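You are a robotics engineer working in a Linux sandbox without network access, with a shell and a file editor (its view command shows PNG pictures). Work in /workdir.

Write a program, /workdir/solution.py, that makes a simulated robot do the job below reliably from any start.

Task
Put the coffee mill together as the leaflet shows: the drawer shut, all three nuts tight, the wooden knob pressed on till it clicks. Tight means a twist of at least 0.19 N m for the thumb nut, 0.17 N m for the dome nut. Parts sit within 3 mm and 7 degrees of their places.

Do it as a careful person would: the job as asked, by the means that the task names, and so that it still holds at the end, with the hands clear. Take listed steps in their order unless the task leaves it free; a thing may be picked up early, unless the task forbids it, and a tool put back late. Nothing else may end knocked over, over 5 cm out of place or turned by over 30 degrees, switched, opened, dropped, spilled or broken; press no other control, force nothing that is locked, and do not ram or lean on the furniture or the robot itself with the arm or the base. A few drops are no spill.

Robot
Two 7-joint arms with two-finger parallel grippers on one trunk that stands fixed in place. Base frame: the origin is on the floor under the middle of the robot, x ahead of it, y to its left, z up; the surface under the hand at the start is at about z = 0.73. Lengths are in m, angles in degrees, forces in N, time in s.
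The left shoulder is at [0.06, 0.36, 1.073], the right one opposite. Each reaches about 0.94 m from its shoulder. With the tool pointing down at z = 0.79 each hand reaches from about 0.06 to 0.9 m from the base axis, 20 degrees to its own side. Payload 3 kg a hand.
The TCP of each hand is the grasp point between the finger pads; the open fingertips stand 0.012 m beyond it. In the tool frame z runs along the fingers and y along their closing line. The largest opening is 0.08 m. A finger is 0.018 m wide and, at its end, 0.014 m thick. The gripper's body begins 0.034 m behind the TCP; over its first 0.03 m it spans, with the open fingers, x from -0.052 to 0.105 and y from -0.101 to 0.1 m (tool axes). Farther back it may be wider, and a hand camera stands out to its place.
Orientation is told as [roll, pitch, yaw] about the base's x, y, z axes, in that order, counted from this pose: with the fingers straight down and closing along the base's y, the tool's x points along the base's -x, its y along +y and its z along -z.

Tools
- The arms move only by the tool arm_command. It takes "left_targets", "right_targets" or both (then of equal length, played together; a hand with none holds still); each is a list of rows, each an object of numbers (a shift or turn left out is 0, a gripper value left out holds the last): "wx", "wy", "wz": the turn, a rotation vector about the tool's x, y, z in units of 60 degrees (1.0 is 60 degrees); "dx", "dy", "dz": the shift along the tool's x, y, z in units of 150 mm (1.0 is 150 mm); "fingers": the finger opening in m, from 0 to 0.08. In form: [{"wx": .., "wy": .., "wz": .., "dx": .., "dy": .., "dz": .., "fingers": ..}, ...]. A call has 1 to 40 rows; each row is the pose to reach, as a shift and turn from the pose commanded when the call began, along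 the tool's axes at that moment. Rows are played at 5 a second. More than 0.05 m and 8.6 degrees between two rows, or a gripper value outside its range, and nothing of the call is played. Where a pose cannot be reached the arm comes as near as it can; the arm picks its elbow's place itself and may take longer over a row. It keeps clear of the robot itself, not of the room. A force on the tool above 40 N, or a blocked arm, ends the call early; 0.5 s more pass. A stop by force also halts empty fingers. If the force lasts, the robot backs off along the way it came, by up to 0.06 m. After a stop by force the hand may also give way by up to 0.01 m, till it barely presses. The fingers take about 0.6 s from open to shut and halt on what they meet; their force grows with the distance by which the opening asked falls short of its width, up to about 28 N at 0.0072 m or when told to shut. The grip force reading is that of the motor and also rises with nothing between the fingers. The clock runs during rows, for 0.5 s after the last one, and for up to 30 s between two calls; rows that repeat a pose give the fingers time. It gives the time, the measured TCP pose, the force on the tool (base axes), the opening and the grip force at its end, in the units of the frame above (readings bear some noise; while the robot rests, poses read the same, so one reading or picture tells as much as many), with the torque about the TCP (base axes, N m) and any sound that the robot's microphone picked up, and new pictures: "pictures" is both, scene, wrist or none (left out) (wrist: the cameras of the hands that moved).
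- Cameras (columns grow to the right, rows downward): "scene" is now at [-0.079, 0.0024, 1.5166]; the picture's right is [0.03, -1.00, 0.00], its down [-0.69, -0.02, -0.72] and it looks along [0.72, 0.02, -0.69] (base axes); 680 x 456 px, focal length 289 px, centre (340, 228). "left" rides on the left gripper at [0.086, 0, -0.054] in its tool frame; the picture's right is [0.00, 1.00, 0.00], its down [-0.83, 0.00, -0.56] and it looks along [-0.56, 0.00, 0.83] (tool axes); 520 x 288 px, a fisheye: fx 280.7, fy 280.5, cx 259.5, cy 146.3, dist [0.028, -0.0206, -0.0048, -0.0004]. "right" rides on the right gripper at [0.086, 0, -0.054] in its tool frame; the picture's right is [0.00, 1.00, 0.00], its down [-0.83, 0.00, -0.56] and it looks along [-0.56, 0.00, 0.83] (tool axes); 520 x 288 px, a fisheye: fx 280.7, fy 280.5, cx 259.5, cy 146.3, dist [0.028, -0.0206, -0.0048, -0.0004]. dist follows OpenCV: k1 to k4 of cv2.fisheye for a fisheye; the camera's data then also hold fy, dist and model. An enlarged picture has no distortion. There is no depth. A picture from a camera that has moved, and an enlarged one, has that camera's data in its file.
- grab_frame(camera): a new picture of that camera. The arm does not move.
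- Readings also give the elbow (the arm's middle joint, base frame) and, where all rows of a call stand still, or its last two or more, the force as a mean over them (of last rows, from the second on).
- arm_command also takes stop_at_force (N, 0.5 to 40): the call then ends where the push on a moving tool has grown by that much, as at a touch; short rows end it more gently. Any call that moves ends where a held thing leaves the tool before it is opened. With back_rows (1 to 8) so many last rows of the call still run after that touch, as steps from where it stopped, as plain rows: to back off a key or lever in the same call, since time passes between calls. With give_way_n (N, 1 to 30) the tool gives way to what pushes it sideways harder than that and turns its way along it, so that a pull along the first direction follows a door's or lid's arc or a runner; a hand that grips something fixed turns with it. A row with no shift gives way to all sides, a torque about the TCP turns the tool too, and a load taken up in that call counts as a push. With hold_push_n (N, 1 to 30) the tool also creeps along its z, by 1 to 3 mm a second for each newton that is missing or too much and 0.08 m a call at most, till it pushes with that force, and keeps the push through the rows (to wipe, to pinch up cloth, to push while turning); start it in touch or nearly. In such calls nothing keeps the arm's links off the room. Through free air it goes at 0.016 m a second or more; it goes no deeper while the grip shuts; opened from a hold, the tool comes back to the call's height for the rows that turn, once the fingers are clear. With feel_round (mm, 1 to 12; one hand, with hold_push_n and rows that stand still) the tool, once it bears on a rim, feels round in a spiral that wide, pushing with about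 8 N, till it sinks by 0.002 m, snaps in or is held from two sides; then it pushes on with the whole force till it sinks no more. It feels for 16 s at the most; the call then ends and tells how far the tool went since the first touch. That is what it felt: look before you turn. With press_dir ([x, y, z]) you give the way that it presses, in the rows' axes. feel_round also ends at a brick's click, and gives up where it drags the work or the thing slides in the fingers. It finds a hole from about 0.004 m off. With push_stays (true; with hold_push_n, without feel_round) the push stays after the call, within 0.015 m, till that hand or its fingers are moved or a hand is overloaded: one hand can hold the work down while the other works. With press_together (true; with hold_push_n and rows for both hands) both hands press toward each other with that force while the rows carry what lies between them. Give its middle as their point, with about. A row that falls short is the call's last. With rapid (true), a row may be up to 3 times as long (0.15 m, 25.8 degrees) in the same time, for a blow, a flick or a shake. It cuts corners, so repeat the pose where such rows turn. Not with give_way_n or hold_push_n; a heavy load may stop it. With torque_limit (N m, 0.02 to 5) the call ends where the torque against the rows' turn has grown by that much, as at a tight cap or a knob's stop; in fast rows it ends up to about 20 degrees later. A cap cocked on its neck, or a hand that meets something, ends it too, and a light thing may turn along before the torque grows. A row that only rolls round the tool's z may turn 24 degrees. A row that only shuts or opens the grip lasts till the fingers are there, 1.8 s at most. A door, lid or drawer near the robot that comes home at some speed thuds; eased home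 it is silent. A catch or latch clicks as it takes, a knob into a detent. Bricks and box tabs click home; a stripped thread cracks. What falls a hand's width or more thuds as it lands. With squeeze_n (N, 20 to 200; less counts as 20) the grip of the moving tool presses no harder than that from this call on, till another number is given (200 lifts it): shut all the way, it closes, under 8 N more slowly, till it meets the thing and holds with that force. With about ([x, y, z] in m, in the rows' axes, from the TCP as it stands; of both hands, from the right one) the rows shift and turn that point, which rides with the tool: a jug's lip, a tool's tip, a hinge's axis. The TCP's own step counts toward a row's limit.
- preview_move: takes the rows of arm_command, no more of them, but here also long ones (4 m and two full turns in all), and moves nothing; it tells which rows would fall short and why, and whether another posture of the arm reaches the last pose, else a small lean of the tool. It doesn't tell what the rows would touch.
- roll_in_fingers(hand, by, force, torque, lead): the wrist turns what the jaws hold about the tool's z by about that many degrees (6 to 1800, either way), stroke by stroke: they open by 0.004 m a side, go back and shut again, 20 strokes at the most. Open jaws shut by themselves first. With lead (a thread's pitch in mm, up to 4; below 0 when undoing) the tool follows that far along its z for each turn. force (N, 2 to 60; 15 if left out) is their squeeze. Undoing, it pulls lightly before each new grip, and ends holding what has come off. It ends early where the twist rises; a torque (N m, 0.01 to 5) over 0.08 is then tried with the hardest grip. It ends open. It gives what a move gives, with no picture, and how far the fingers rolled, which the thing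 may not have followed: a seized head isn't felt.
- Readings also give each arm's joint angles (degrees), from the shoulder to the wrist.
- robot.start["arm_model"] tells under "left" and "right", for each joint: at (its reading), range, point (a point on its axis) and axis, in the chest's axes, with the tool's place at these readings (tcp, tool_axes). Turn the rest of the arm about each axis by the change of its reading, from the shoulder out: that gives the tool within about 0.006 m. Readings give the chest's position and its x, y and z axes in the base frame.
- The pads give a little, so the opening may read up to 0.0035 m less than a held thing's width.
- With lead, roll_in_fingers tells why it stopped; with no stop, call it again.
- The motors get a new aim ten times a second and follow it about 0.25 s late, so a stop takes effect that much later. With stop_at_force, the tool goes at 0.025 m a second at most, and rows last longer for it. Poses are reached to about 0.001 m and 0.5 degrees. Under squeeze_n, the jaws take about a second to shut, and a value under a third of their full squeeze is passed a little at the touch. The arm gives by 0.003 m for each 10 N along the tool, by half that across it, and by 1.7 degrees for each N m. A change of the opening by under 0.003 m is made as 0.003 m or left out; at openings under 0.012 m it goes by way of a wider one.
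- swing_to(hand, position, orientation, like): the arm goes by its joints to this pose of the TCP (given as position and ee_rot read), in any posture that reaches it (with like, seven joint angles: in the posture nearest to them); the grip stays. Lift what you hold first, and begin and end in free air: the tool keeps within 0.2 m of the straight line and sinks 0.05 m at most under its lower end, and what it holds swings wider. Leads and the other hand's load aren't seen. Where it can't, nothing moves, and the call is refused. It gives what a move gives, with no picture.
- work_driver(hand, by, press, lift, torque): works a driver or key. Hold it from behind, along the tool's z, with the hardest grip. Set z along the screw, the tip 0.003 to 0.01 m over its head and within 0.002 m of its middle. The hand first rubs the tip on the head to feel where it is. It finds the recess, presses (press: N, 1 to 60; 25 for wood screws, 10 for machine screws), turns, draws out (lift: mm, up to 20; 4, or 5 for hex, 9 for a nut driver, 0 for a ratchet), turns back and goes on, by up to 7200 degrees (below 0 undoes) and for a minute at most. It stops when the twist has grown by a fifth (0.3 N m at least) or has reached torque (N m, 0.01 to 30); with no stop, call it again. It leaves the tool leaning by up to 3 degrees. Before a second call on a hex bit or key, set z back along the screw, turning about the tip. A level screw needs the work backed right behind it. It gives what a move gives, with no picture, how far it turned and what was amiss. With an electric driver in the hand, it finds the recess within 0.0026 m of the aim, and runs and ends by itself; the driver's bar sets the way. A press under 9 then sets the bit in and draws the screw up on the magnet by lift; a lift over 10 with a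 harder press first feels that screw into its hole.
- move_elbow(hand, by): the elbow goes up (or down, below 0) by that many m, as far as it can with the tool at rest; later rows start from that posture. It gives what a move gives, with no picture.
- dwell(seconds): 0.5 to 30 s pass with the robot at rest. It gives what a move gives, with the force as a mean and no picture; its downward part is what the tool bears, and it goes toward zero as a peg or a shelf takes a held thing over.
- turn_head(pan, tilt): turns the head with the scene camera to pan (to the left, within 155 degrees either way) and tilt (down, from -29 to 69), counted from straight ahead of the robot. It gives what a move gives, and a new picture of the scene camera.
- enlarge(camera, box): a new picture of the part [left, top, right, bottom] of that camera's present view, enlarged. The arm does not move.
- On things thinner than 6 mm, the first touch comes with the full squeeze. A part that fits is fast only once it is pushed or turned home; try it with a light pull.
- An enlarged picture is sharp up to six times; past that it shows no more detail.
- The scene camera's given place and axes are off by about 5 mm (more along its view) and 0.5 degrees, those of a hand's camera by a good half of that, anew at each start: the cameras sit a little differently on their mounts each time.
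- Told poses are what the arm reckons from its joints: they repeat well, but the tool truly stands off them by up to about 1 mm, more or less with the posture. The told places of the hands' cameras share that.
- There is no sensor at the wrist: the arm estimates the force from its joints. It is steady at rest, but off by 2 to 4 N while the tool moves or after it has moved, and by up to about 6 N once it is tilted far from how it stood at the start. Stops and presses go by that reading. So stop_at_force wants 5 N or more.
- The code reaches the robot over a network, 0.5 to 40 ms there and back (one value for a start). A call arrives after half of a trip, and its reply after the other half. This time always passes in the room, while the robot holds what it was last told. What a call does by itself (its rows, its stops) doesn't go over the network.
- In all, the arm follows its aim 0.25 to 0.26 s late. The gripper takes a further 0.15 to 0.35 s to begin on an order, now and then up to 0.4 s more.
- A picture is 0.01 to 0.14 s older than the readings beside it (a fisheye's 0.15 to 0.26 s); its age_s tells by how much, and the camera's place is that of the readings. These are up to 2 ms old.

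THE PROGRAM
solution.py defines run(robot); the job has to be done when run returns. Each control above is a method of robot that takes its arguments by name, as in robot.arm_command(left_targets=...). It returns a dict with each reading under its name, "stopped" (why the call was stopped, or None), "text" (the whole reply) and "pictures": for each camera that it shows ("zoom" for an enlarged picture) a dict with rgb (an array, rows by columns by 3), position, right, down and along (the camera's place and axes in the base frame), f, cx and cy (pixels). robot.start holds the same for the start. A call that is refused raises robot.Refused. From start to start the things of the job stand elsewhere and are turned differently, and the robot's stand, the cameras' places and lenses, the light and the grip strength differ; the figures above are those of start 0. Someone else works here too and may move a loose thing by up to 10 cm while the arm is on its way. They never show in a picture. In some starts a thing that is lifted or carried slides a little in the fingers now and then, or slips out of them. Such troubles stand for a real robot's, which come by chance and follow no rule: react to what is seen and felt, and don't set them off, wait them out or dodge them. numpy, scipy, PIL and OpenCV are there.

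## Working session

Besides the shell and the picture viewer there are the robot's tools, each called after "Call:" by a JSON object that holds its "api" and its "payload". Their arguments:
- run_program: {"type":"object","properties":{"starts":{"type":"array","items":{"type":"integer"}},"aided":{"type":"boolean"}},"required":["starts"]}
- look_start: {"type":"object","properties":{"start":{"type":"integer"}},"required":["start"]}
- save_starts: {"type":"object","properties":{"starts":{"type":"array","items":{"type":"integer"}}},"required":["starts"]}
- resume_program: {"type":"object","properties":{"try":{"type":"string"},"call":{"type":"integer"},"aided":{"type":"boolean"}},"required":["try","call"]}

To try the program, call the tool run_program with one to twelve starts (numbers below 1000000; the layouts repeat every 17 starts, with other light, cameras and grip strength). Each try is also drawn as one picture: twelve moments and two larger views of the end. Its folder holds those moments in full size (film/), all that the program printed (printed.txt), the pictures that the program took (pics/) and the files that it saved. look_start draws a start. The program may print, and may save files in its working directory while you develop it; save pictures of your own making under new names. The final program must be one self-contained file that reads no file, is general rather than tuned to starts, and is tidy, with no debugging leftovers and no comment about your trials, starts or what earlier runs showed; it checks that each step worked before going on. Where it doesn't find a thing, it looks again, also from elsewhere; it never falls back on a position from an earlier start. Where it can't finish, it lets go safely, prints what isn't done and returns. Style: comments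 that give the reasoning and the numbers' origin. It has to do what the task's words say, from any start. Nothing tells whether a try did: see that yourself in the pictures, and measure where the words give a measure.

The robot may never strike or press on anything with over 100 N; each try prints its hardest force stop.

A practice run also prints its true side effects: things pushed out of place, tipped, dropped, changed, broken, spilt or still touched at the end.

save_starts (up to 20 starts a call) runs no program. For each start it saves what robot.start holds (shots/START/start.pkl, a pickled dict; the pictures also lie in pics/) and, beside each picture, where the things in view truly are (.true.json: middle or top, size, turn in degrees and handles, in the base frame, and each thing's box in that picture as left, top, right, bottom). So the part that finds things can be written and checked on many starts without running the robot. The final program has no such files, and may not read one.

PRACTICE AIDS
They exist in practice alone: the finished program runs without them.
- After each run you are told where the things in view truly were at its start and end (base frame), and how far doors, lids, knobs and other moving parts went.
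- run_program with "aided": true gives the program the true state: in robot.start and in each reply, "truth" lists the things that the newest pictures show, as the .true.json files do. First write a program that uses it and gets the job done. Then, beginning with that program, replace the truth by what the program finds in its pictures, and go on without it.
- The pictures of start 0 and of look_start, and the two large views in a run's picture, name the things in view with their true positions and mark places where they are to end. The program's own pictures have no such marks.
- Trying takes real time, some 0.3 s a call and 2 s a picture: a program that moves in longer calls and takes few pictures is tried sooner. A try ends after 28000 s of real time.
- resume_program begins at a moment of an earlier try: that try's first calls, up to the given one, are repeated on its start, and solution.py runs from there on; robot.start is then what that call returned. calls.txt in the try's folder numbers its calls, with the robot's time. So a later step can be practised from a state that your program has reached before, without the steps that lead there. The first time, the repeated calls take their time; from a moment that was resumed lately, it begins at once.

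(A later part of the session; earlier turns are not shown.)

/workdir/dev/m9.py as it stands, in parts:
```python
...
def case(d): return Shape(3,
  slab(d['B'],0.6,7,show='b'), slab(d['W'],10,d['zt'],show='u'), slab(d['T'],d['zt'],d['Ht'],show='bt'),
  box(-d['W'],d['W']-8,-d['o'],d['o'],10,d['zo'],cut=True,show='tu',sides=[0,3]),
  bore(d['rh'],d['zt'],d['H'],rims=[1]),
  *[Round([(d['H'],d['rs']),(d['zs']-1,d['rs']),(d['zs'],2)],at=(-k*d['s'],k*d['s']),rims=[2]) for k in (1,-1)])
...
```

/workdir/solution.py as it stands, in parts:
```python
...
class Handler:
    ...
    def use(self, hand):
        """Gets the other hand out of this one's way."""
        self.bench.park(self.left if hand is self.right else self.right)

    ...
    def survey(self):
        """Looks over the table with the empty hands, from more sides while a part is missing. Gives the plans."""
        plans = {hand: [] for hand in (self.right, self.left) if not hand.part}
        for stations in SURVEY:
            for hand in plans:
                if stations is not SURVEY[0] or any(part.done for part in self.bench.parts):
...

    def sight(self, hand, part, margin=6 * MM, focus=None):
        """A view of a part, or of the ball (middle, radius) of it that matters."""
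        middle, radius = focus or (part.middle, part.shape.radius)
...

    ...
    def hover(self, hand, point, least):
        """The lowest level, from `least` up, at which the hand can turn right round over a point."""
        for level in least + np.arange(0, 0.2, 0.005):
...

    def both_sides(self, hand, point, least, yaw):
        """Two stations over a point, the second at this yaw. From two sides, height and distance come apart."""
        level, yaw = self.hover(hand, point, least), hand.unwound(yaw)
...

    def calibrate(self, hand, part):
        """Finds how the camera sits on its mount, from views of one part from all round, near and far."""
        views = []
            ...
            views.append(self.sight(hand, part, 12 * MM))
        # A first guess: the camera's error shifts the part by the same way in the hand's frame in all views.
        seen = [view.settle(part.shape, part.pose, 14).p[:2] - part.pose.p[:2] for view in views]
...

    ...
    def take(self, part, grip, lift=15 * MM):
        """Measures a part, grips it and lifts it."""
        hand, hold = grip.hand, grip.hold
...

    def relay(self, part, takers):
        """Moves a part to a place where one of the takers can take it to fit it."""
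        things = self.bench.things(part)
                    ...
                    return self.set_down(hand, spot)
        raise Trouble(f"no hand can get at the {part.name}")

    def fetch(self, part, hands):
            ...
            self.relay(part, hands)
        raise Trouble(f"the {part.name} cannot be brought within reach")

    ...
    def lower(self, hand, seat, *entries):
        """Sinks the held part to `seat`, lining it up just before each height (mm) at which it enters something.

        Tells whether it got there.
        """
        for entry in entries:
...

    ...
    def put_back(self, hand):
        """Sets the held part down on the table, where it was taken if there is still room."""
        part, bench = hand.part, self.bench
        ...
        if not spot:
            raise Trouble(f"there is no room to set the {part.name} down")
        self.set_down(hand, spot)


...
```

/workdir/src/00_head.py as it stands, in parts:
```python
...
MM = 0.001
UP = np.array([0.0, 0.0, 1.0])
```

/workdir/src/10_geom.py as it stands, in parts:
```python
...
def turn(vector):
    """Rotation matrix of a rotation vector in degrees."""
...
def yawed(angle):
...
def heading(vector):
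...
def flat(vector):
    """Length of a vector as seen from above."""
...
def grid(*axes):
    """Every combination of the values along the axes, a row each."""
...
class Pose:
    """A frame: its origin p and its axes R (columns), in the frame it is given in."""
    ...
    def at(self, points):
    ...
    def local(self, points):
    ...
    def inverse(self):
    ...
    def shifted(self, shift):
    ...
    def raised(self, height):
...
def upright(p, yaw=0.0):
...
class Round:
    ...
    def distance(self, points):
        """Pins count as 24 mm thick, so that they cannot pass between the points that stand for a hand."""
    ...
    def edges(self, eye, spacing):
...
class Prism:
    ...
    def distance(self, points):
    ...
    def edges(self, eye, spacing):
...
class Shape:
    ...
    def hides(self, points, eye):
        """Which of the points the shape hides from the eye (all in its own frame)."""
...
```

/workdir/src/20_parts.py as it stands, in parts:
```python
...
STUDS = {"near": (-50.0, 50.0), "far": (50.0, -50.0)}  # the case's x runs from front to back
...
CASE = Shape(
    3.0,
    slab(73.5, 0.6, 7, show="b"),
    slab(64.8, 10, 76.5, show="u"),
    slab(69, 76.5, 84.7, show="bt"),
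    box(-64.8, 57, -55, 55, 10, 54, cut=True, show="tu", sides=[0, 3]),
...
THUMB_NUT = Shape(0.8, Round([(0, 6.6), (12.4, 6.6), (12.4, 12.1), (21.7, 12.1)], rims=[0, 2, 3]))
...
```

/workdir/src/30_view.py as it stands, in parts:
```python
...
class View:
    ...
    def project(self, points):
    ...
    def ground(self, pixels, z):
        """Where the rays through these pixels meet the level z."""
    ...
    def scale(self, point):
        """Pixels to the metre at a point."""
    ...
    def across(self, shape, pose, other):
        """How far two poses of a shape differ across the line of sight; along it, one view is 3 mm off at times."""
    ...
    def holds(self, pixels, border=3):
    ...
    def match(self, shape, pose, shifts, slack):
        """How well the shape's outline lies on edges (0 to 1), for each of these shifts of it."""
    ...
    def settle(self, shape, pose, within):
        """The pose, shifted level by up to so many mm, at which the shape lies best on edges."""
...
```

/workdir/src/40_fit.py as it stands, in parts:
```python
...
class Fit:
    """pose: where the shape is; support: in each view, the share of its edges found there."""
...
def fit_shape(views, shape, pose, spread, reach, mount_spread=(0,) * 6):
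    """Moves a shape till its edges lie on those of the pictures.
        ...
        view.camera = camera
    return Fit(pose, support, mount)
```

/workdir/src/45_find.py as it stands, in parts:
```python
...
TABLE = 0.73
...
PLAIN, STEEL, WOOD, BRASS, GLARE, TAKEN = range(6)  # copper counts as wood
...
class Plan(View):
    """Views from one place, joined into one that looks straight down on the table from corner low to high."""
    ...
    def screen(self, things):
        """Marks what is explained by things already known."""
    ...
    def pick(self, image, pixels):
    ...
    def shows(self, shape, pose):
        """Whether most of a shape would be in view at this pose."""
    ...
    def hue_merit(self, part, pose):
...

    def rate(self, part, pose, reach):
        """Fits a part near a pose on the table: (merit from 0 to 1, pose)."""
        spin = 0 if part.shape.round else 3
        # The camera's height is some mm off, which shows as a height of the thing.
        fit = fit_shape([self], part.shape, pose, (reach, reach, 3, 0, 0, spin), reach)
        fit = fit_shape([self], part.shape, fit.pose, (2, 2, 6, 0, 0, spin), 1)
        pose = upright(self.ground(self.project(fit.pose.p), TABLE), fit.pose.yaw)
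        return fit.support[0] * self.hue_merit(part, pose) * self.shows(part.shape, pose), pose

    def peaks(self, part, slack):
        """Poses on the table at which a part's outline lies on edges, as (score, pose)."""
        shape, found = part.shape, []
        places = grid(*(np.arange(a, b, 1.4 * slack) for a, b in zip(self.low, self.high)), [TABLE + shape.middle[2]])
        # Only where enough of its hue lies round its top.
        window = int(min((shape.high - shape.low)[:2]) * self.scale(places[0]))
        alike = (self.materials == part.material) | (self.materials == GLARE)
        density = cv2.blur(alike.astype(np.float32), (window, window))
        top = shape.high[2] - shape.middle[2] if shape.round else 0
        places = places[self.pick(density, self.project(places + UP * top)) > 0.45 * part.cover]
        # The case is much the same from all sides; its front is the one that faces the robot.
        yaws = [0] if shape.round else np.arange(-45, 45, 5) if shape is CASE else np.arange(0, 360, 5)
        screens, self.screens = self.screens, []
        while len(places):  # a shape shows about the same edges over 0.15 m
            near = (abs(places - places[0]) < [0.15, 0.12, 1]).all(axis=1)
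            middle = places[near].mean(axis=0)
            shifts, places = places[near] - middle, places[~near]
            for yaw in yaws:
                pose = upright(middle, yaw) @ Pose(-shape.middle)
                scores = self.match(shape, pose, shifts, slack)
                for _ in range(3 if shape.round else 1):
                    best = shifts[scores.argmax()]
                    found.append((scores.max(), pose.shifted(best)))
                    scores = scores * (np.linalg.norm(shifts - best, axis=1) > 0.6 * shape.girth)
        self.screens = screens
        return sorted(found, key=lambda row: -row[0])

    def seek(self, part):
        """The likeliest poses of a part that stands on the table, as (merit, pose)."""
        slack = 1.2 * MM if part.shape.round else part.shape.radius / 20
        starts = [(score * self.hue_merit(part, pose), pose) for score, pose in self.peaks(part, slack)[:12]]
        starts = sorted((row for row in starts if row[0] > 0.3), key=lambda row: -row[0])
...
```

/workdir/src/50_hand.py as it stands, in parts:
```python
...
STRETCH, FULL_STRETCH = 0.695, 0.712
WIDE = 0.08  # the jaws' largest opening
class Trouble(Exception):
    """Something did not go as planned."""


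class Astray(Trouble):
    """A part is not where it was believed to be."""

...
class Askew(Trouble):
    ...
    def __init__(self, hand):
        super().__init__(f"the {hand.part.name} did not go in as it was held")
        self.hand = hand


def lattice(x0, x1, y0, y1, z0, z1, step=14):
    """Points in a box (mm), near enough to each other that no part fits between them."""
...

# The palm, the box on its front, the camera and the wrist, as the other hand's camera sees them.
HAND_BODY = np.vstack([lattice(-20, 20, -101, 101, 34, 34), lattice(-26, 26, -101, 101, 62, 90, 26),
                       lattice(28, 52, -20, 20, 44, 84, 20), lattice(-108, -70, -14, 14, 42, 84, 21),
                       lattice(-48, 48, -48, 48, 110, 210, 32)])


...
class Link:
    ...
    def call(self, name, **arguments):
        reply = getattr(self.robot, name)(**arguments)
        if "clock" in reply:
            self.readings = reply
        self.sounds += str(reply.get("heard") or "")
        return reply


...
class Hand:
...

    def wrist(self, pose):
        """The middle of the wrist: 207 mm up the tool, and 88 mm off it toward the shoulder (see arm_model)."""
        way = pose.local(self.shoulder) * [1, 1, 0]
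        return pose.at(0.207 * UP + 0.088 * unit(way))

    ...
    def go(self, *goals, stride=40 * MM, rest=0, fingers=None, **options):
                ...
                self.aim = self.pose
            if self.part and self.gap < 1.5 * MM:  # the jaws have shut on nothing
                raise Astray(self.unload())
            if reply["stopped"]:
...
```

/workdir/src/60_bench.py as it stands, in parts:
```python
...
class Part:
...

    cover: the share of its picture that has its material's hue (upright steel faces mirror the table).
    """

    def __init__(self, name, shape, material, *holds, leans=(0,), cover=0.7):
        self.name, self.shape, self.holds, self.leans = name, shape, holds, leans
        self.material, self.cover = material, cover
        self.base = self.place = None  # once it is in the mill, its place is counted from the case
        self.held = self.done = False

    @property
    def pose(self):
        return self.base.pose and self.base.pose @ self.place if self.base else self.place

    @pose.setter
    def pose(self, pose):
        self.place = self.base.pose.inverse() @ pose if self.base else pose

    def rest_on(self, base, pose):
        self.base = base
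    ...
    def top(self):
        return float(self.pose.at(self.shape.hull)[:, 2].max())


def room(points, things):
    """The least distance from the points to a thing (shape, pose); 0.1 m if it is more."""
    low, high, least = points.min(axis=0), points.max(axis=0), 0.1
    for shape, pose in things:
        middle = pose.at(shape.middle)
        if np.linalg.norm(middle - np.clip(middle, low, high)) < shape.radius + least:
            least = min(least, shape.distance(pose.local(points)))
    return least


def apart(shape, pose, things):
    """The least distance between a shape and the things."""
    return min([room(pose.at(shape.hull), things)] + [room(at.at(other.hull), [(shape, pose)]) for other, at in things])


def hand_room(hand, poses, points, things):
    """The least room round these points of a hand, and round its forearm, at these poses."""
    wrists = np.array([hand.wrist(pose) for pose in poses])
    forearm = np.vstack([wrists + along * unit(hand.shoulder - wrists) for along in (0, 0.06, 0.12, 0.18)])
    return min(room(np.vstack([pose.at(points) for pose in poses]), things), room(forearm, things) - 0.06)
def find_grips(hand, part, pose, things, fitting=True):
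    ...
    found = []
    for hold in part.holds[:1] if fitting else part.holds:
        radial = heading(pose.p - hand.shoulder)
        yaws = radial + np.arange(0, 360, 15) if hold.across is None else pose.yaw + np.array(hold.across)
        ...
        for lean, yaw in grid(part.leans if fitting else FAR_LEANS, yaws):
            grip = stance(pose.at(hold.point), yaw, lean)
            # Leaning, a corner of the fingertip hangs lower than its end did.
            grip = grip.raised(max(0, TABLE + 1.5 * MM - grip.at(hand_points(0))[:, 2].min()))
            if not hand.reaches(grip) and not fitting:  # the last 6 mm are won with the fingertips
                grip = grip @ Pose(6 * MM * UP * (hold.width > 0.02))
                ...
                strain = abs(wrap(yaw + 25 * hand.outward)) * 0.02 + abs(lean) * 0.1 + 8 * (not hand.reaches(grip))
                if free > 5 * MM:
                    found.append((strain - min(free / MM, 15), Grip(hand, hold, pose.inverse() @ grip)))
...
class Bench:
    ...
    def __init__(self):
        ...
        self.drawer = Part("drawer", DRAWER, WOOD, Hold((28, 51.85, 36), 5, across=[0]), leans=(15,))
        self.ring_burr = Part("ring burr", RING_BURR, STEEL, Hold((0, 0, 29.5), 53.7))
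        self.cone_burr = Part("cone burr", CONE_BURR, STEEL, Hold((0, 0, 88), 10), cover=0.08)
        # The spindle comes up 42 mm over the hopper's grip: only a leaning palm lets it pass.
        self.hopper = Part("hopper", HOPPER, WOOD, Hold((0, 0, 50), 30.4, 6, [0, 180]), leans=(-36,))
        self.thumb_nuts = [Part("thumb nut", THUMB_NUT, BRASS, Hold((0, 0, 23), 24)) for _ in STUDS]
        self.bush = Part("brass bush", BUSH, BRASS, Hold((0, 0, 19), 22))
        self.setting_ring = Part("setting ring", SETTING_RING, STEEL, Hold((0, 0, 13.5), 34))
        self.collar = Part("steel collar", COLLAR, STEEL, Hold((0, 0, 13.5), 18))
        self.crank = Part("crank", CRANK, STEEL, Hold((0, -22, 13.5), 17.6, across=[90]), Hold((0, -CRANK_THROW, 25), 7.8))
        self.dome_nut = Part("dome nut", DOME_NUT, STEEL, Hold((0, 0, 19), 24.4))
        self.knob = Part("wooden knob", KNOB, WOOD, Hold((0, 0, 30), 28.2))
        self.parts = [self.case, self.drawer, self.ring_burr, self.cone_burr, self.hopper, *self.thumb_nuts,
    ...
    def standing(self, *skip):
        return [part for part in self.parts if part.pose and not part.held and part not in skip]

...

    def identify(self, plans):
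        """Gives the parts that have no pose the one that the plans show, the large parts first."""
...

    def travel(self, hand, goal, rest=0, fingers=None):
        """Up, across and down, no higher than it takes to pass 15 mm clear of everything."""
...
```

```bash
cd /workdir; python3 - <<'E'
import re
def edit(path, *pairs):
    s=open(path).read()
    for a,b in pairs:
        assert s.count(a)==1,(path,s.count(a),a)
        s=s.replace(a,b)
    open(path,'w').write(s)

edit('src/40_fit.py',
("""    return Fit(pose, support, mount)
""","""    return Fit(pose, support, mount)


def best_fit(views, shape, guesses, shifts, spread, reach=3):
    \"\"\"Fits a shape from that one of the guesses, with that one of the shifts, at which it lies best on edges.\"\"\"
    scores = np.array([sum(view.match(shape, pose, shifts, 0.4 * reach * MM) for view in views) for pose in guesses])
    guess, shift = np.unravel_index(scores.argmax(), scores.shape)
    return fit_shape(views, shape, guesses[guess].shifted(shifts[shift]), spread, reach)
"""))

s=open('src/45_find.py').read()
a=s.index('    def rate(self'); 
s=s[:a]+'''    def rate(self, part, pose, reach):
        """Fits a part near a pose on the table: (merit from 0 to 1, pose)."""
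        # The camera's height is some mm off, which shows as a height of the thing.
        fit = fit_shape([self], part.shape, pose, (reach, reach, 3, 0, 0, 3), reach)
        fit = fit_shape([self], part.shape, fit.pose, (2, 2, 6, 0, 0, 3), 1)
        pose = Pose(self.ground(self.project(fit.pose.p), pose.p[2]), fit.pose.R)
        return fit.support[0] * self.hue_merit(part, pose) * self.shows(part.shape, pose), pose

    def peaks(self, part, rest, yaws, slack):
        """Poses on the table at which a part's outline lies on edges, as (score, pose)."""
        shape, middle, found = part.shape, rest.at(part.shape.middle), []
        places = grid(*(np.arange(a, b, 1.4 * slack) for a, b in zip(self.low, self.high)), [TABLE + middle[2]])
        # Only where enough of its hue lies round its top.
        window = int(min((shape.high - shape.low)[:2]) * self.scale(places[0]))
        alike = (self.materials == part.material) | (self.materials == GLARE)
        density = cv2.blur(alike.astype(np.float32), (window, window))
        top = middle[2] if len(yaws) == 1 else 0
        places = places[self.pick(density, self.project(places + UP * top)) > 0.45 * part.cover]
        screens, self.screens = self.screens, []
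        while len(places):  # a shape shows about the same edges over 0.15 m
            near = (abs(places - places[0]) < [0.15, 0.12, 1]).all(axis=1)
            centre = places[near].mean(axis=0)
            shifts, places = places[near] - centre, places[~near]
            for yaw in yaws:
                pose = upright(centre, yaw) @ rest.shifted(-middle)
                scores = self.match(shape, pose, shifts, slack)
                for _ in range(3 if len(yaws) == 1 else 1):
                    best = shifts[scores.argmax()]
                    found.append((scores.max(), pose.shifted(best)))
                    scores = scores * (np.linalg.norm(shifts - best, axis=1) > 0.6 * shape.girth)
        self.screens = screens
        return sorted(found, key=lambda row: -row[0])

    def seek(self, part, rest):
        """The likeliest poses of a part that rests on the table in this way, as (merit, pose)."""
        shape = part.shape
        slack, yaws = max(1.2 * MM, shape.radius / 20), np.arange(0, 360, 5 if shape.radius > 30 * MM else 12)
        if shape is CASE:  # it is much the same from all sides; its front is the one that faces the robot
            yaws = np.arange(-45, 45, 5)
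        elif shape.round and rest.tilt % 180 < 1:
            slack, yaws = 1.2 * MM, [0]
        starts = [(score * self.hue_merit(part, pose), pose) for score, pose in self.peaks(part, rest, yaws, slack)[:12]]
        starts = sorted((row for row in starts if row[0] > 0.3), key=lambda row: -row[0])
        return [self.rate(part, pose, 1.5 * slack / MM) for _, pose in starts[:4]]
'''
open('src/45_find.py','w').write(s)

edit('src/50_hand.py',
('''    """Something did not go as planned."""

''','''    """Something did not go as planned."""

    part = None  # the part that has to be looked for, if any

'''),
('''        self.hand = hand


def lattice''','''        self.hand, self.part = hand, hand.part


def lattice'''),
('''# The palm, the box on its front, the camera and the wrist, as the other hand's camera sees them.
HAND_BODY = np.vstack([lattice(-20, 20, -101, 101, 34, 34), lattice(-26, 26, -101, 101, 62, 90, 26),
                       lattice(28, 52, -20, 20, 44, 84, 20), lattice(-108, -70, -14, 14, 42, 84, 21),
                       lattice(-48, 48, -48, 48, 110, 210, 32)])
''','''# The palm, the box on its front, the camera, the wrist and its bulge, as the other hand's camera sees them.
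HAND_BODY = np.vstack([lattice(-20, 20, -101, 101, 34, 34), lattice(-26, 26, -101, 101, 62, 114, 26),
                       lattice(28, 52, -20, 20, 44, 84, 20), lattice(-108, -70, -14, 14, 42, 84, 21),
                       lattice(-48, 48, -48, 48, 110, 210, 32), lattice(-33, 33, -92, -70, 115, 155, 22)])
'''),
('''        reply = getattr(self.robot, name)(**arguments)
''','''        try:
            reply = getattr(self.robot, name)(**arguments)
        except self.robot.Refused as refusal:
            raise Trouble(f"the robot refused a call ({refusal})") from None
'''),
('''    def wrist(self, pose):
        """The middle of the wrist: 207 mm up the tool, and 88 mm off it toward the shoulder (see arm_model)."""
        way = pose.local(self.shoulder) * [1, 1, 0]
''','''    def wrist(self, pose, bend=0.0):
        """The middle of the wrist: 207 mm up the tool, and 88 mm off it toward the forearm (see arm_model).

        bend: how high over the shoulder the forearm's line passes; 0 with the arm stretched.
        """
        way = pose.local(self.shoulder + bend * UP) * [1, 1, 0]
'''),
('''            if self.part and self.gap < 1.5 * MM:  # the jaws have shut on nothing
''','''            if self.part and (self.gap < 1.5 * MM or "left the tool" in (reply["stopped"] or "")):
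'''))

edit('src/60_bench.py',
('''    cover: the share of its picture that has its material's hue (upright steel faces mirror the table).
    """

    def __init__(self, name, shape, material, *holds, leans=(0,), cover=0.7):
        self.name, self.shape, self.holds, self.leans = name, shape, holds, leans
        self.material, self.cover = material, cover
        self.base = self.place = None  # once it is in the mill, its place is counted from the case
        self.held = self.done = False

    @property
    def pose(self):
        return self.base.pose and self.base.pose @ self.place if self.base else self.place
''','''    cover: the share of its picture that has its material's hue (upright steel faces mirror the table).
    falls: the tilts at which its profile lets it lie; waist: how far from its foot (mm) it is then taken.
    """

    def __init__(self, name, shape, material, *holds, leans=(0,), cover=0.7, falls=(), waist=0):
        self.name, self.shape, self.holds, self.leans = name, shape, holds, leans
        self.material, self.cover, self.waist = material, cover, waist * MM * UP
        tilted = [Pose(R=turn([0, tilt, 0])) for tilt in falls]
        self.rests = [Pose()] + [pose.raised(-pose.at(shape.hull)[:, 2].min()) for pose in tilted]
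        self.base = self.place = None  # once it is in the mill, its place is counted from the case
        self.goal = None  # where it is let go in the mill, counted likewise
        self.lost = True  # its pose, if it has one, is then only the last that was known
        self.held = self.done = False

    @property
    def pose(self):
        return self.base.pose @ self.place if self.base else self.place
'''),
('''        return float(self.pose.at(self.shape.hull)[:, 2].max())

''','''        return float(self.pose.at(self.shape.hull)[:, 2].max())

    @property
    def fallen(self):
        return self.pose.tilt > 30


def headroom(points, floor=TABLE):
    """How far the points keep above the table, or before its edge."""
    return float(np.maximum(points[:, 2] - floor, TABLE_FRONT - points[:, 0]).min())


def off_the_table(pose):
    """A hand's pose, raised if need be: leaning, a corner of the fingertip hangs lower than its end did."""
    return pose.raised(max(0, TABLE + 1.5 * MM - pose.at(hand_points(0)[len(HAND_BODY):])[:, 2].min()))

'''),
('''    wrists = np.array([hand.wrist(pose) for pose in poses])
''','''    wrists = np.array([hand.wrist(pose, bend) for pose in poses for bend in (0, 0.8)])
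'''),
('''    for hold in part.holds[:1] if fitting else part.holds:
''','''    for hold in [] if pose.tilt > 30 else part.holds[:1] if fitting else part.holds:
'''),
('''            grip = stance(pose.at(hold.point), yaw, lean)
            # Leaning, a corner of the fingertip hangs lower than its end did.
            grip = grip.raised(max(0, TABLE + 1.5 * MM - grip.at(hand_points(0))[:, 2].min()))
''','''            grip = off_the_table(stance(pose.at(hold.point), yaw, lean))
'''),
("if free > 5 * MM:","if free > 4 * MM:"),
('''RING_BURR, STEEL, Hold((0, 0, 29.5), 53.7))''','''RING_BURR, STEEL, Hold((0, 0, 29.5), 53.7), falls=(70, 180), waist=22)'''),
('''Hold((0, 0, 88), 10), cover=0.08)''','''Hold((0, 0, 88), 10), cover=0.08, falls=(96.6,), waist=42)'''),
('''[Part("thumb nut", THUMB_NUT, BRASS, Hold((0, 0, 23), 24)) for _ in STUDS]''','''[Part("thumb nut", THUMB_NUT, BRASS, Hold((0, 0, 19), 24), falls=(66, 90, 180), waist=18)
                           for _ in STUDS]'''),
('''BUSH, BRASS, Hold((0, 0, 19), 22))''','''BUSH, BRASS, Hold((0, 0, 19), 22), falls=(53, 90, 180), waist=12)'''),
('''COLLAR, STEEL, Hold((0, 0, 13.5), 18))''','''COLLAR, STEEL, Hold((0, 0, 13.5), 18), falls=(90,), waist=9)'''),
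('''DOME_NUT, STEEL, Hold((0, 0, 19), 24.4))''','''DOME_NUT, STEEL, Hold((0, 0, 15), 24.4), falls=(61, 90, 180), waist=15)'''),
('''KNOB, WOOD, Hold((0, 0, 30), 28.2))''','''KNOB, WOOD, Hold((0, 0, 30), 28.2), falls=(78.5,), waist=27)'''),
('''if part.pose and not part.held and part not in skip]''','''if not (part.lost or part.held or part in skip)]'''))

s=open('src/60_bench.py').read()
a=s.index('    def identify(self'); b=s.index('    def travel(self')
s=s[:a]+'''    def identify(self, plans, fallen):
        """Finds the lost parts in the plans, the large ones first; also on their sides if they may have fallen."""
        missing = [part for part in self.parts if part.lost]
        groups = [[part] for part in missing if not part.shape.round] + [[part for part in missing if part.shape.round]]
        for group in groups:
            sightings, riders = [], [part for part in self.parts if part.base in group]
            for plan in plans:
                plan.screen(self.things(*riders))
                for shape, part in {part.shape: part for part in group}.items():
                    for rest in part.rests if fallen else part.rests[:1]:
                        sightings += [(merit, shape, pose, plan) for merit, pose in plan.seek(part, rest)]
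                if len(group) == 1 and any(row[0] > 0.75 for row in sightings):
                    break

            def votes(sighting):  # small parts can pass for one another in one view, but not in two
                _, shape, pose, _ = sighting
                same = [row for row in sightings if row[1] is shape and flat(row[2].p - pose.p) < 14 * MM
                        and row[2].R[:, 2] @ pose.R[:, 2] > 0.95]
                return sighting[0] + shape.round * sum(
                    max([0] + [row[0] for row in same if row[3] is plan]) for plan in plans if plan is not sighting[3])

            for merit, shape, pose, _ in sorted(sightings, key=lambda row: (-round(votes(row), 3), -row[0])):
                for part in group:
                    if merit > FOUND and part.shape is shape and part.lost and apart(shape, pose, self.things(*riders)) > -3 * MM:
                        part.pose, part.lost = pose, False

    def confirm(self, plans, reach):
        """Fits the loose parts to the plans anew; those that are no longer there are lost.

        A lost part is taken back only on better evidence, and not at all if it can fall over.
        """
        for part in self.parts:
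            if part.pose and not (part.base or part.held or part.lost and part.rests[1:]):
                for plan in plans:
                    plan.screen(self.things(part))
                rated = [plan.rate(part, part.pose, reach) for plan in plans if plan.shows(part.shape, part.pose)]
                if rated:
                    merit, pose = max(rated, key=lambda row: row[0])
                    part.lost = merit < FOUND + 0.2 * part.lost
                    if not part.lost:
                        part.pose = pose

    def free_round(self, hand, poses, gap):
        """The least room round a hand and its load at these poses. A lost part may stand anywhere."""
        points = hand_points(gap)
        if hand.part:
            points = np.vstack([points, hand.held.at(hand.part.shape.hull)])
        floor = max([TABLE] + [part.top for part in self.parts if part.lost and part.pose])
        return min(hand_room(hand, poses, points, self.things()), *(headroom(pose.at(points), floor) for pose in poses))

'''+s[b:]
s+='''
    def ways_up(self, part, hand):
        """The ways for a hand to raise a fallen part by a quarter turn or so, as (lean, grip, pose).

        The hand ends leaning far, so the part is set down at the table's edge, with the hand out over the floor.
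        """
        shape, things, hold = part.shape, self.things(part), part.holds[0]
        points, on_its_head = hand_points(hold.opening), part.pose.tilt > 135
        tops = np.arange(0, 180, 30) if on_its_head else [heading(part.pose.R[:, 2])]
        taken = things + ([] if self.case.done or not self.site else self.mill_at(self.site, part))
        for top, side, lean in grid(tops, [1, -1], FAR_LEANS):
            there = off_the_table(stance(part.pose.at(part.waist), top + 180 * (side < 0), lean))
            if (not hand.reaches(there, FULL_STRETCH) or shape.distance(part.pose.local(there.at(HAND_BODY))) < 0
                    or hand_room(hand, [there, there.raised(0.03)], points, things) < 4 * MM):
                continue
            held, lean = there.inverse() @ part.pose, lean + side * (90 if on_its_head else part.pose.tilt)
            for y in sorted(hand.outward * np.arange(0.1, 0.39, 0.02), key=lambda y: abs(y - part.pose.p[1])):
                edge = stance([TABLE_FRONT + 0.03, y, TABLE], 180 * (lean < 0), lean)
                edge = off_the_table(edge.raised(TABLE - (edge @ held).at(shape.hull)[:, 2].min()))
                if (abs(lean) < 95 and hand.reaches(edge) and headroom(edge.at(HAND_BODY)) > 4 * MM
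                        and apart(shape, edge @ held, taken) > 30 * MM and hand_room(hand, [edge], points, things) > 0.01):
                    yield abs(lean), Grip(hand, hold, held.inverse()), edge @ held
                    break
'''
open('src/60_bench.py','w').write(s)
E
cat > src/70_handling.py <<'E'


# ------------------------------------------------------- measuring and taking

LOOK_REST = 4  # rows at rest before a picture: the arm lags by 0.26 s, and so does the camera
SEATED = 2.5 * MM  # under the 3 mm that the task allows, and half the height of the lowest rim that a part can catch on
MOUNT_SPREAD = (3, 3, 4, 0.4, 0.4, 0.4)
BAND = 0.2  # y of the middle of the left half of the work
# Stations (x, y, z, yaw, lean) from which a hand's camera sees a band of the table, y counted from its
# middle: from the front and from outside; then from inside and from behind, which shows what the mill hides.
SURVEY = (((0.65, 0, 1.05, 0, -10), (0.72, 0.06, 1.03, -70, -14)),
          ((0.72, -0.06, 1.05, 60, -14), (0.82, -0.02, 1.04, -170, -20)))


class Handler:
    def __init__(self, robot):
        self.link = Link(robot)
        self.hands = self.left, self.right = Hand(self.link, "left"), Hand(self.link, "right")
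        self.bench = Bench()

    def use(self, hand):
        """Gets the other hand out of this one's way."""
        self.bench.park(self.left if hand is self.right else self.right)

    def empty_hands(self):
        return [hand for hand in (self.right, self.left) if not hand.part]

    def scan(self, hand, band, stations):
        """Plans of a band of the table, from those of the stations that the hand reaches; all as for the left hand."""
        plans, side = [], hand.outward
        middle, half = np.array([TABLE_FRONT + 0.22, band * side]), np.array([0.22, 0.23])
        for x, y, z, yaw, lean in stations:
            station = stance([x, (band + y) * side, z], yaw * side, lean)
            if hand.reaches(station, FULL_STRETCH):
                self.bench.travel(hand, station, rest=LOOK_REST, fingers=WIDE)
                tiles = [hand.look(spot, 0.145) for spot in grid([0.63, 0.85], (band + np.array([-0.1, 0.12])) * side, [TABLE])]
                plans.append(Plan(tiles, middle - half, middle + half))
        return plans

    def survey(self, near=None):
        """Looks over the table with the empty hands, from more sides while a part is missing. Gives the plans.

        near: where a lost part was last; the first looks are centred on that.
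        """
        bench, plans = self.bench, {hand: [] for hand in self.empty_hands()}
        for stations, spot in [(stations, near) for stations in SURVEY] + [(SURVEY[0], None)] * (near is not None):
            untouched = not any(part.pose for part in bench.parts)
            for hand in plans:
                band = BAND if spot is None else spot[1] * hand.outward
                if band > -0.12:
                    if not untouched:
                        self.use(hand)
                    plans[hand] += self.scan(hand, np.clip(band, 0, 0.32), stations)
            every = sum(plans.values(), [])
            bench.confirm(every, 3)
            bench.identify(every, not untouched)
            if not any(part.lost for part in bench.parts):
                break
        return plans

    def sight(self, hand, part, margin=6 * MM, focus=None):
        """A view of a part, or of the ball (middle, radius) of it that matters."""
        middle, radius = focus or (part.middle, part.shape.radius)
        return hand.look(middle, radius + margin, self.bench.things(part))

    def sights(self, hand, part, stations, fingers=None, focus=None):
        views = []
        for station in stations:
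            self.bench.travel(hand, station, rest=LOOK_REST, fingers=fingers)
            views.append(self.sight(hand, part, focus=focus))
        return views

    def hover(self, hand, point, least):
        """The lowest level, from `least` up, at which the hand can turn right round over a point."""
        for level in least + np.arange(0, 0.2, 0.005):
            poses = [stance([*point[:2], level], yaw) for yaw in range(0, 360, 20)]
            if self.bench.free_round(hand, poses, hand.gap) > 16 * MM:
                break
        return level

    def both_sides(self, hand, point, least, yaw):
        """Two stations over a point, the second at this yaw. From two sides, height and distance come apart."""
        level, yaw = self.hover(hand, point, least), hand.unwound(yaw)
        other = yaw - 140 * np.sign(yaw + 30 * hand.outward + 0.1)
        other = np.clip(other * -hand.outward, -70, 200) * -hand.outward
        return [stance([*point[:2], level], angle) for angle in (other, yaw)]

    def abreast(self, hand, station, aside):
        """A station, after those so far to its left and right that the hand can get to."""
        sides = [station @ Pose([0, shift, 0]) for shift in (aside, -aside)]
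        return [side for side in sides if hand.reaches(side, FULL_STRETCH)
                and self.bench.free_round(hand, [side], WIDE) > 10 * MM] + [station]

    def calibrate(self, hand, part):
        """Finds how the camera sits on its mount, from views of one part from all round, near and far."""
        views = []
        level = self.hover(hand, part.middle, part.top + 25 * MM)
        for yaw, back, aside, up in ((-65, 0, 0, 0), (15, 25, 30, 0), (95, 0, 0, 0), (175, 25, -30, 0), (70, 30, 0, 80)):
            turned = stance([*part.middle[:2], level + up * MM], -yaw * hand.outward)
            self.bench.travel(hand, turned @ Pose([back * MM, aside * MM, 0]), rest=LOOK_REST)
            views.append(self.sight(hand, part, 12 * MM))
        # A first guess: the camera's error shifts the part by the same way in the hand's frame in all views.
        seen = [view.settle(part.shape, part.pose, 14).p[:2] - part.pose.p[:2] for view in views]
        shares = [np.c_[np.eye(2), (view.camera.R @ hand.eye.R.T)[:2, :2]] for view in views]
        shift, error = np.linalg.lstsq(np.vstack(shares), np.concatenate(seen), rcond=None)[0].reshape(2, 2)
        rough = Pose(hand.eye.R.T @ [*-error, 0])
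        for view in views:
            view.camera = view.camera @ rough
        fit = fit_shape(views, part.shape, part.pose.shifted([*shift, 0]), (4, 4, 0, 0.1, 0.1, 3), 4, MOUNT_SPREAD)
        if not fit.sure:
            raise Astray(part)
        part.pose, hand.eye = upright(fit.pose.p, fit.pose.yaw), hand.eye @ rough @ fit.mount
        return rough @ fit.mount

    def refit(self, part, views, reach=4, rise=0.5):
        """Fits a part to the views; it may be off by reach (mm and degrees), and by rise in height."""
        spread = (reach, reach, rise, 0, 0, reach)
        start = views[0].settle(part.shape, part.pose, 2 * reach)
        fit = max((fit_shape(views, part.shape, pose, spread, within) for pose, within in ((start, 2), (part.pose, reach))),
                  key=lambda fit: sum(fit.support))
        if not fit.sure:
            raise Astray(part)
        part.pose, part.lost = fit.pose, False

    def measure(self, hand, part, stations, fingers=None, focus=None, **limits):
        self.refit(part, self.sights(hand, part, stations, fingers, focus), **limits)

    def unmoved(self, hand, part):
        """Whether one look from where the hand is shows a part within 2 mm of where it was."""
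        view = self.sight(hand, part)
        fit = fit_shape([view], part.shape, part.pose, (2, 2, 1, 0, 0, 1), 2)
        return fit.sure and view.across(part.shape, fit.pose, part.pose) < 2 * MM

    def check_load(self, hand):
        """Looks whether the held part has slid in the fingers, and notes how it sits. Tells whether it was made out."""
        shape, held = hand.part.shape, hand.held
        view = hand.look(hand.load.at(shape.middle), shape.radius + 8 * MM, self.bench.things())
        view.camera, view.screens = hand.eye, [(other, hand.pose.inverse() @ pose) for other, pose in view.screens]
        spread = (1, 1, 1, 1, 2, 2)
        # Between flat pads a part can slide in x and z, and swing about the closing line.
        swung = [held.swung([0, pitch, 0], np.zeros(3)) for pitch in np.arange(-18, 19, 3 if shape.radius < 30 * MM else 1.5)]
        stayed = fit_shape([view], shape, held, spread, 1.5)
        slid = best_fit([view], shape, swung, grid(np.arange(-10, 11), [0], np.arange(-14, 9)) * MM, spread, 1.5)
        fit = slid if slid.support[0] > stayed.support[0] + 0.05 else stayed
        # The picture and the grip agree to 1 mm, and to a degree more for a long part.
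        if fit.sure and view.across(shape, fit.pose, held) > 1 * MM + 0.015 * shape.radius:
            hand.held = fit.pose
        return fit.sure

    def take(self, part, grip, lift=15 * MM):
        """Measures a part, grips it and lifts it."""
        hand, hold = grip.hand, grip.hold
        self.use(hand)
        goal = part.pose @ grip.pose
        if goal.tilt < 1 and part.shape.round:
            stations = self.both_sides(hand, part.middle, part.top + 30 * MM, goal.yaw)
        else:
            stations = self.abreast(hand, goal.raised(part.top + 70 * MM - goal.p[2]), 60 * MM)
        self.measure(hand, part, stations, hold.opening)
        goal = part.pose @ grip.pose
        # A last look from just above, in case someone has moved it meanwhile.
        self.bench.travel(hand, goal.raised(part.top + 20 * MM - goal.p[2]), rest=LOOK_REST)
        if not self.unmoved(hand, part):
            raise Astray(part)
        if hand.go(goal, stride=5 * MM, stop_at_force=8) or hand.miss(goal)[0] < 2 * MM:
            hand.trim(goal)
            hand.set_fingers(0.0, 6)
        if abs(hand.gap - hold.width) > 4 * MM:
            hand.set_fingers(hold.opening, 4)
            raise Astray(part)
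        held = hand.pose.inverse() @ part.pose
        part.held, hand.part, hand.grip = True, part, grip
        hand.held = held.shifted([0, -held.at(hold.point)[1], 0])  # the jaws draw it to their middle
        hand.go(goal.raised(lift), stride=8 * MM)

    def relay(self, part, takers):
        """Moves a part to a place where one of the takers can take it to fit it."""
        if part.fallen:
            return self.stand_up(part)
        things = self.bench.things(part)
        for hand in sorted(self.empty_hands(), key=lambda hand: flat(part.middle - hand.shoulder)):
            for grip in find_grips(hand, part, part.pose, things, fitting=False)[:4]:
                spot = self.bench.free_spot(part, grip, takers)
                if spot:
                    self.take(part, grip)
                    return self.set_down(hand, spot)
        raise Trouble(f"no hand can get at the {part.name}")

    def stand_up(self, part):
        """Sets a fallen part on its foot; one that stands on its head is first laid on its side."""
        ways = [way for hand in self.empty_hands() for way in self.bench.ways_up(part, hand)]
        if not ways:
            raise Trouble(f"the {part.name} has fallen where no hand can raise it")
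        _, grip, pose = min(ways, key=lambda way: way[0])
        self.take(part, grip)
        self.set_down(grip.hand, pose)
        if pose.tilt > 30:
            raise Astray(part)

    def grip_for(self, part, hand):
        """The grip with which a hand is to fit a part, which is first brought within its reach."""
        for _ in range(4):
            if part.lost:
                raise Astray(part)
            for grip in find_grips(hand, part, part.pose, self.bench.things(part)):
                return grip
            self.relay(part, [hand])
        raise Trouble(f"the {part.name} cannot be brought within reach")

    def fetch(self, part, hand):
        if hand.part is not part:
            self.take(part, self.grip_for(part, hand))

    def let_go(self, hand):
        hand.unload()
        hand.set_fingers(hand.grip.hold.opening, 4)
        hand.go(hand.aim.raised(40 * MM), stride=15 * MM, rest=LOOK_REST)

    def lower(self, hand, seat, *entries):
        """Sinks the held part to `seat`, lining it up just before each height (mm) at which it enters something.

        Tells whether it got there.
        """
        for entry in entries:
            if not hand.go(hand.bearing(seat, entry + 2), stride=5 * MM, stop_at_force=8):
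                break
            hand.trim(hand.bearing(seat, entry + 2), hand.held.p)
        # The force reads up to 4 N off once the arm moves, so a first stop may be a false one.
        for force in 6, 9:
            hand.go(hand.bearing(seat, -1.5), stride=3 * MM, stop_at_force=force)
            if hand.load.p[2] - seat.p[2] < SEATED - (force == 6) * MM:
                return True
        return False

    def peck(self, hand, seat):
        """Tries a part that has caught on a rim a little to each side, lifted each time so that it drags nothing."""
        for aside, angle in grid([0.9, 1.8], np.arange(0, 360, 60)):
            height = (hand.load.p[2] - seat.p[2]) / MM
            hand.go(hand.aim.raised(3 * MM))
            if self.lower(hand, seat.shifted(yawed(angle + 30 * aside) @ [aside * MM, 0, 0]), height + 1):
                return True
        return False

    def set_down(self, hand, pose):
        part = hand.part
        self.bench.travel(hand, hand.bearing(pose, 20), rest=LOOK_REST)
        self.check_load(hand)
        self.lower(hand, pose)
        self.let_go(hand)
        part.pose = upright([*part.pose.p[:2], TABLE], part.pose.yaw)

    def put_back(self, hand):
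        """Sets the held part down on the table, where it was taken if there is still room."""
        part, bench = hand.part, self.bench
        free = apart(part.shape, part.pose, bench.things()) > 10 * MM
        spot = part.pose if free else bench.free_spot(part, hand.grip, [hand])
        if not spot:
            raise Trouble(f"there is no room to set the {part.name} down")
        self.use(hand)
        self.set_down(hand, spot)
E
```

```text
(no output)
```

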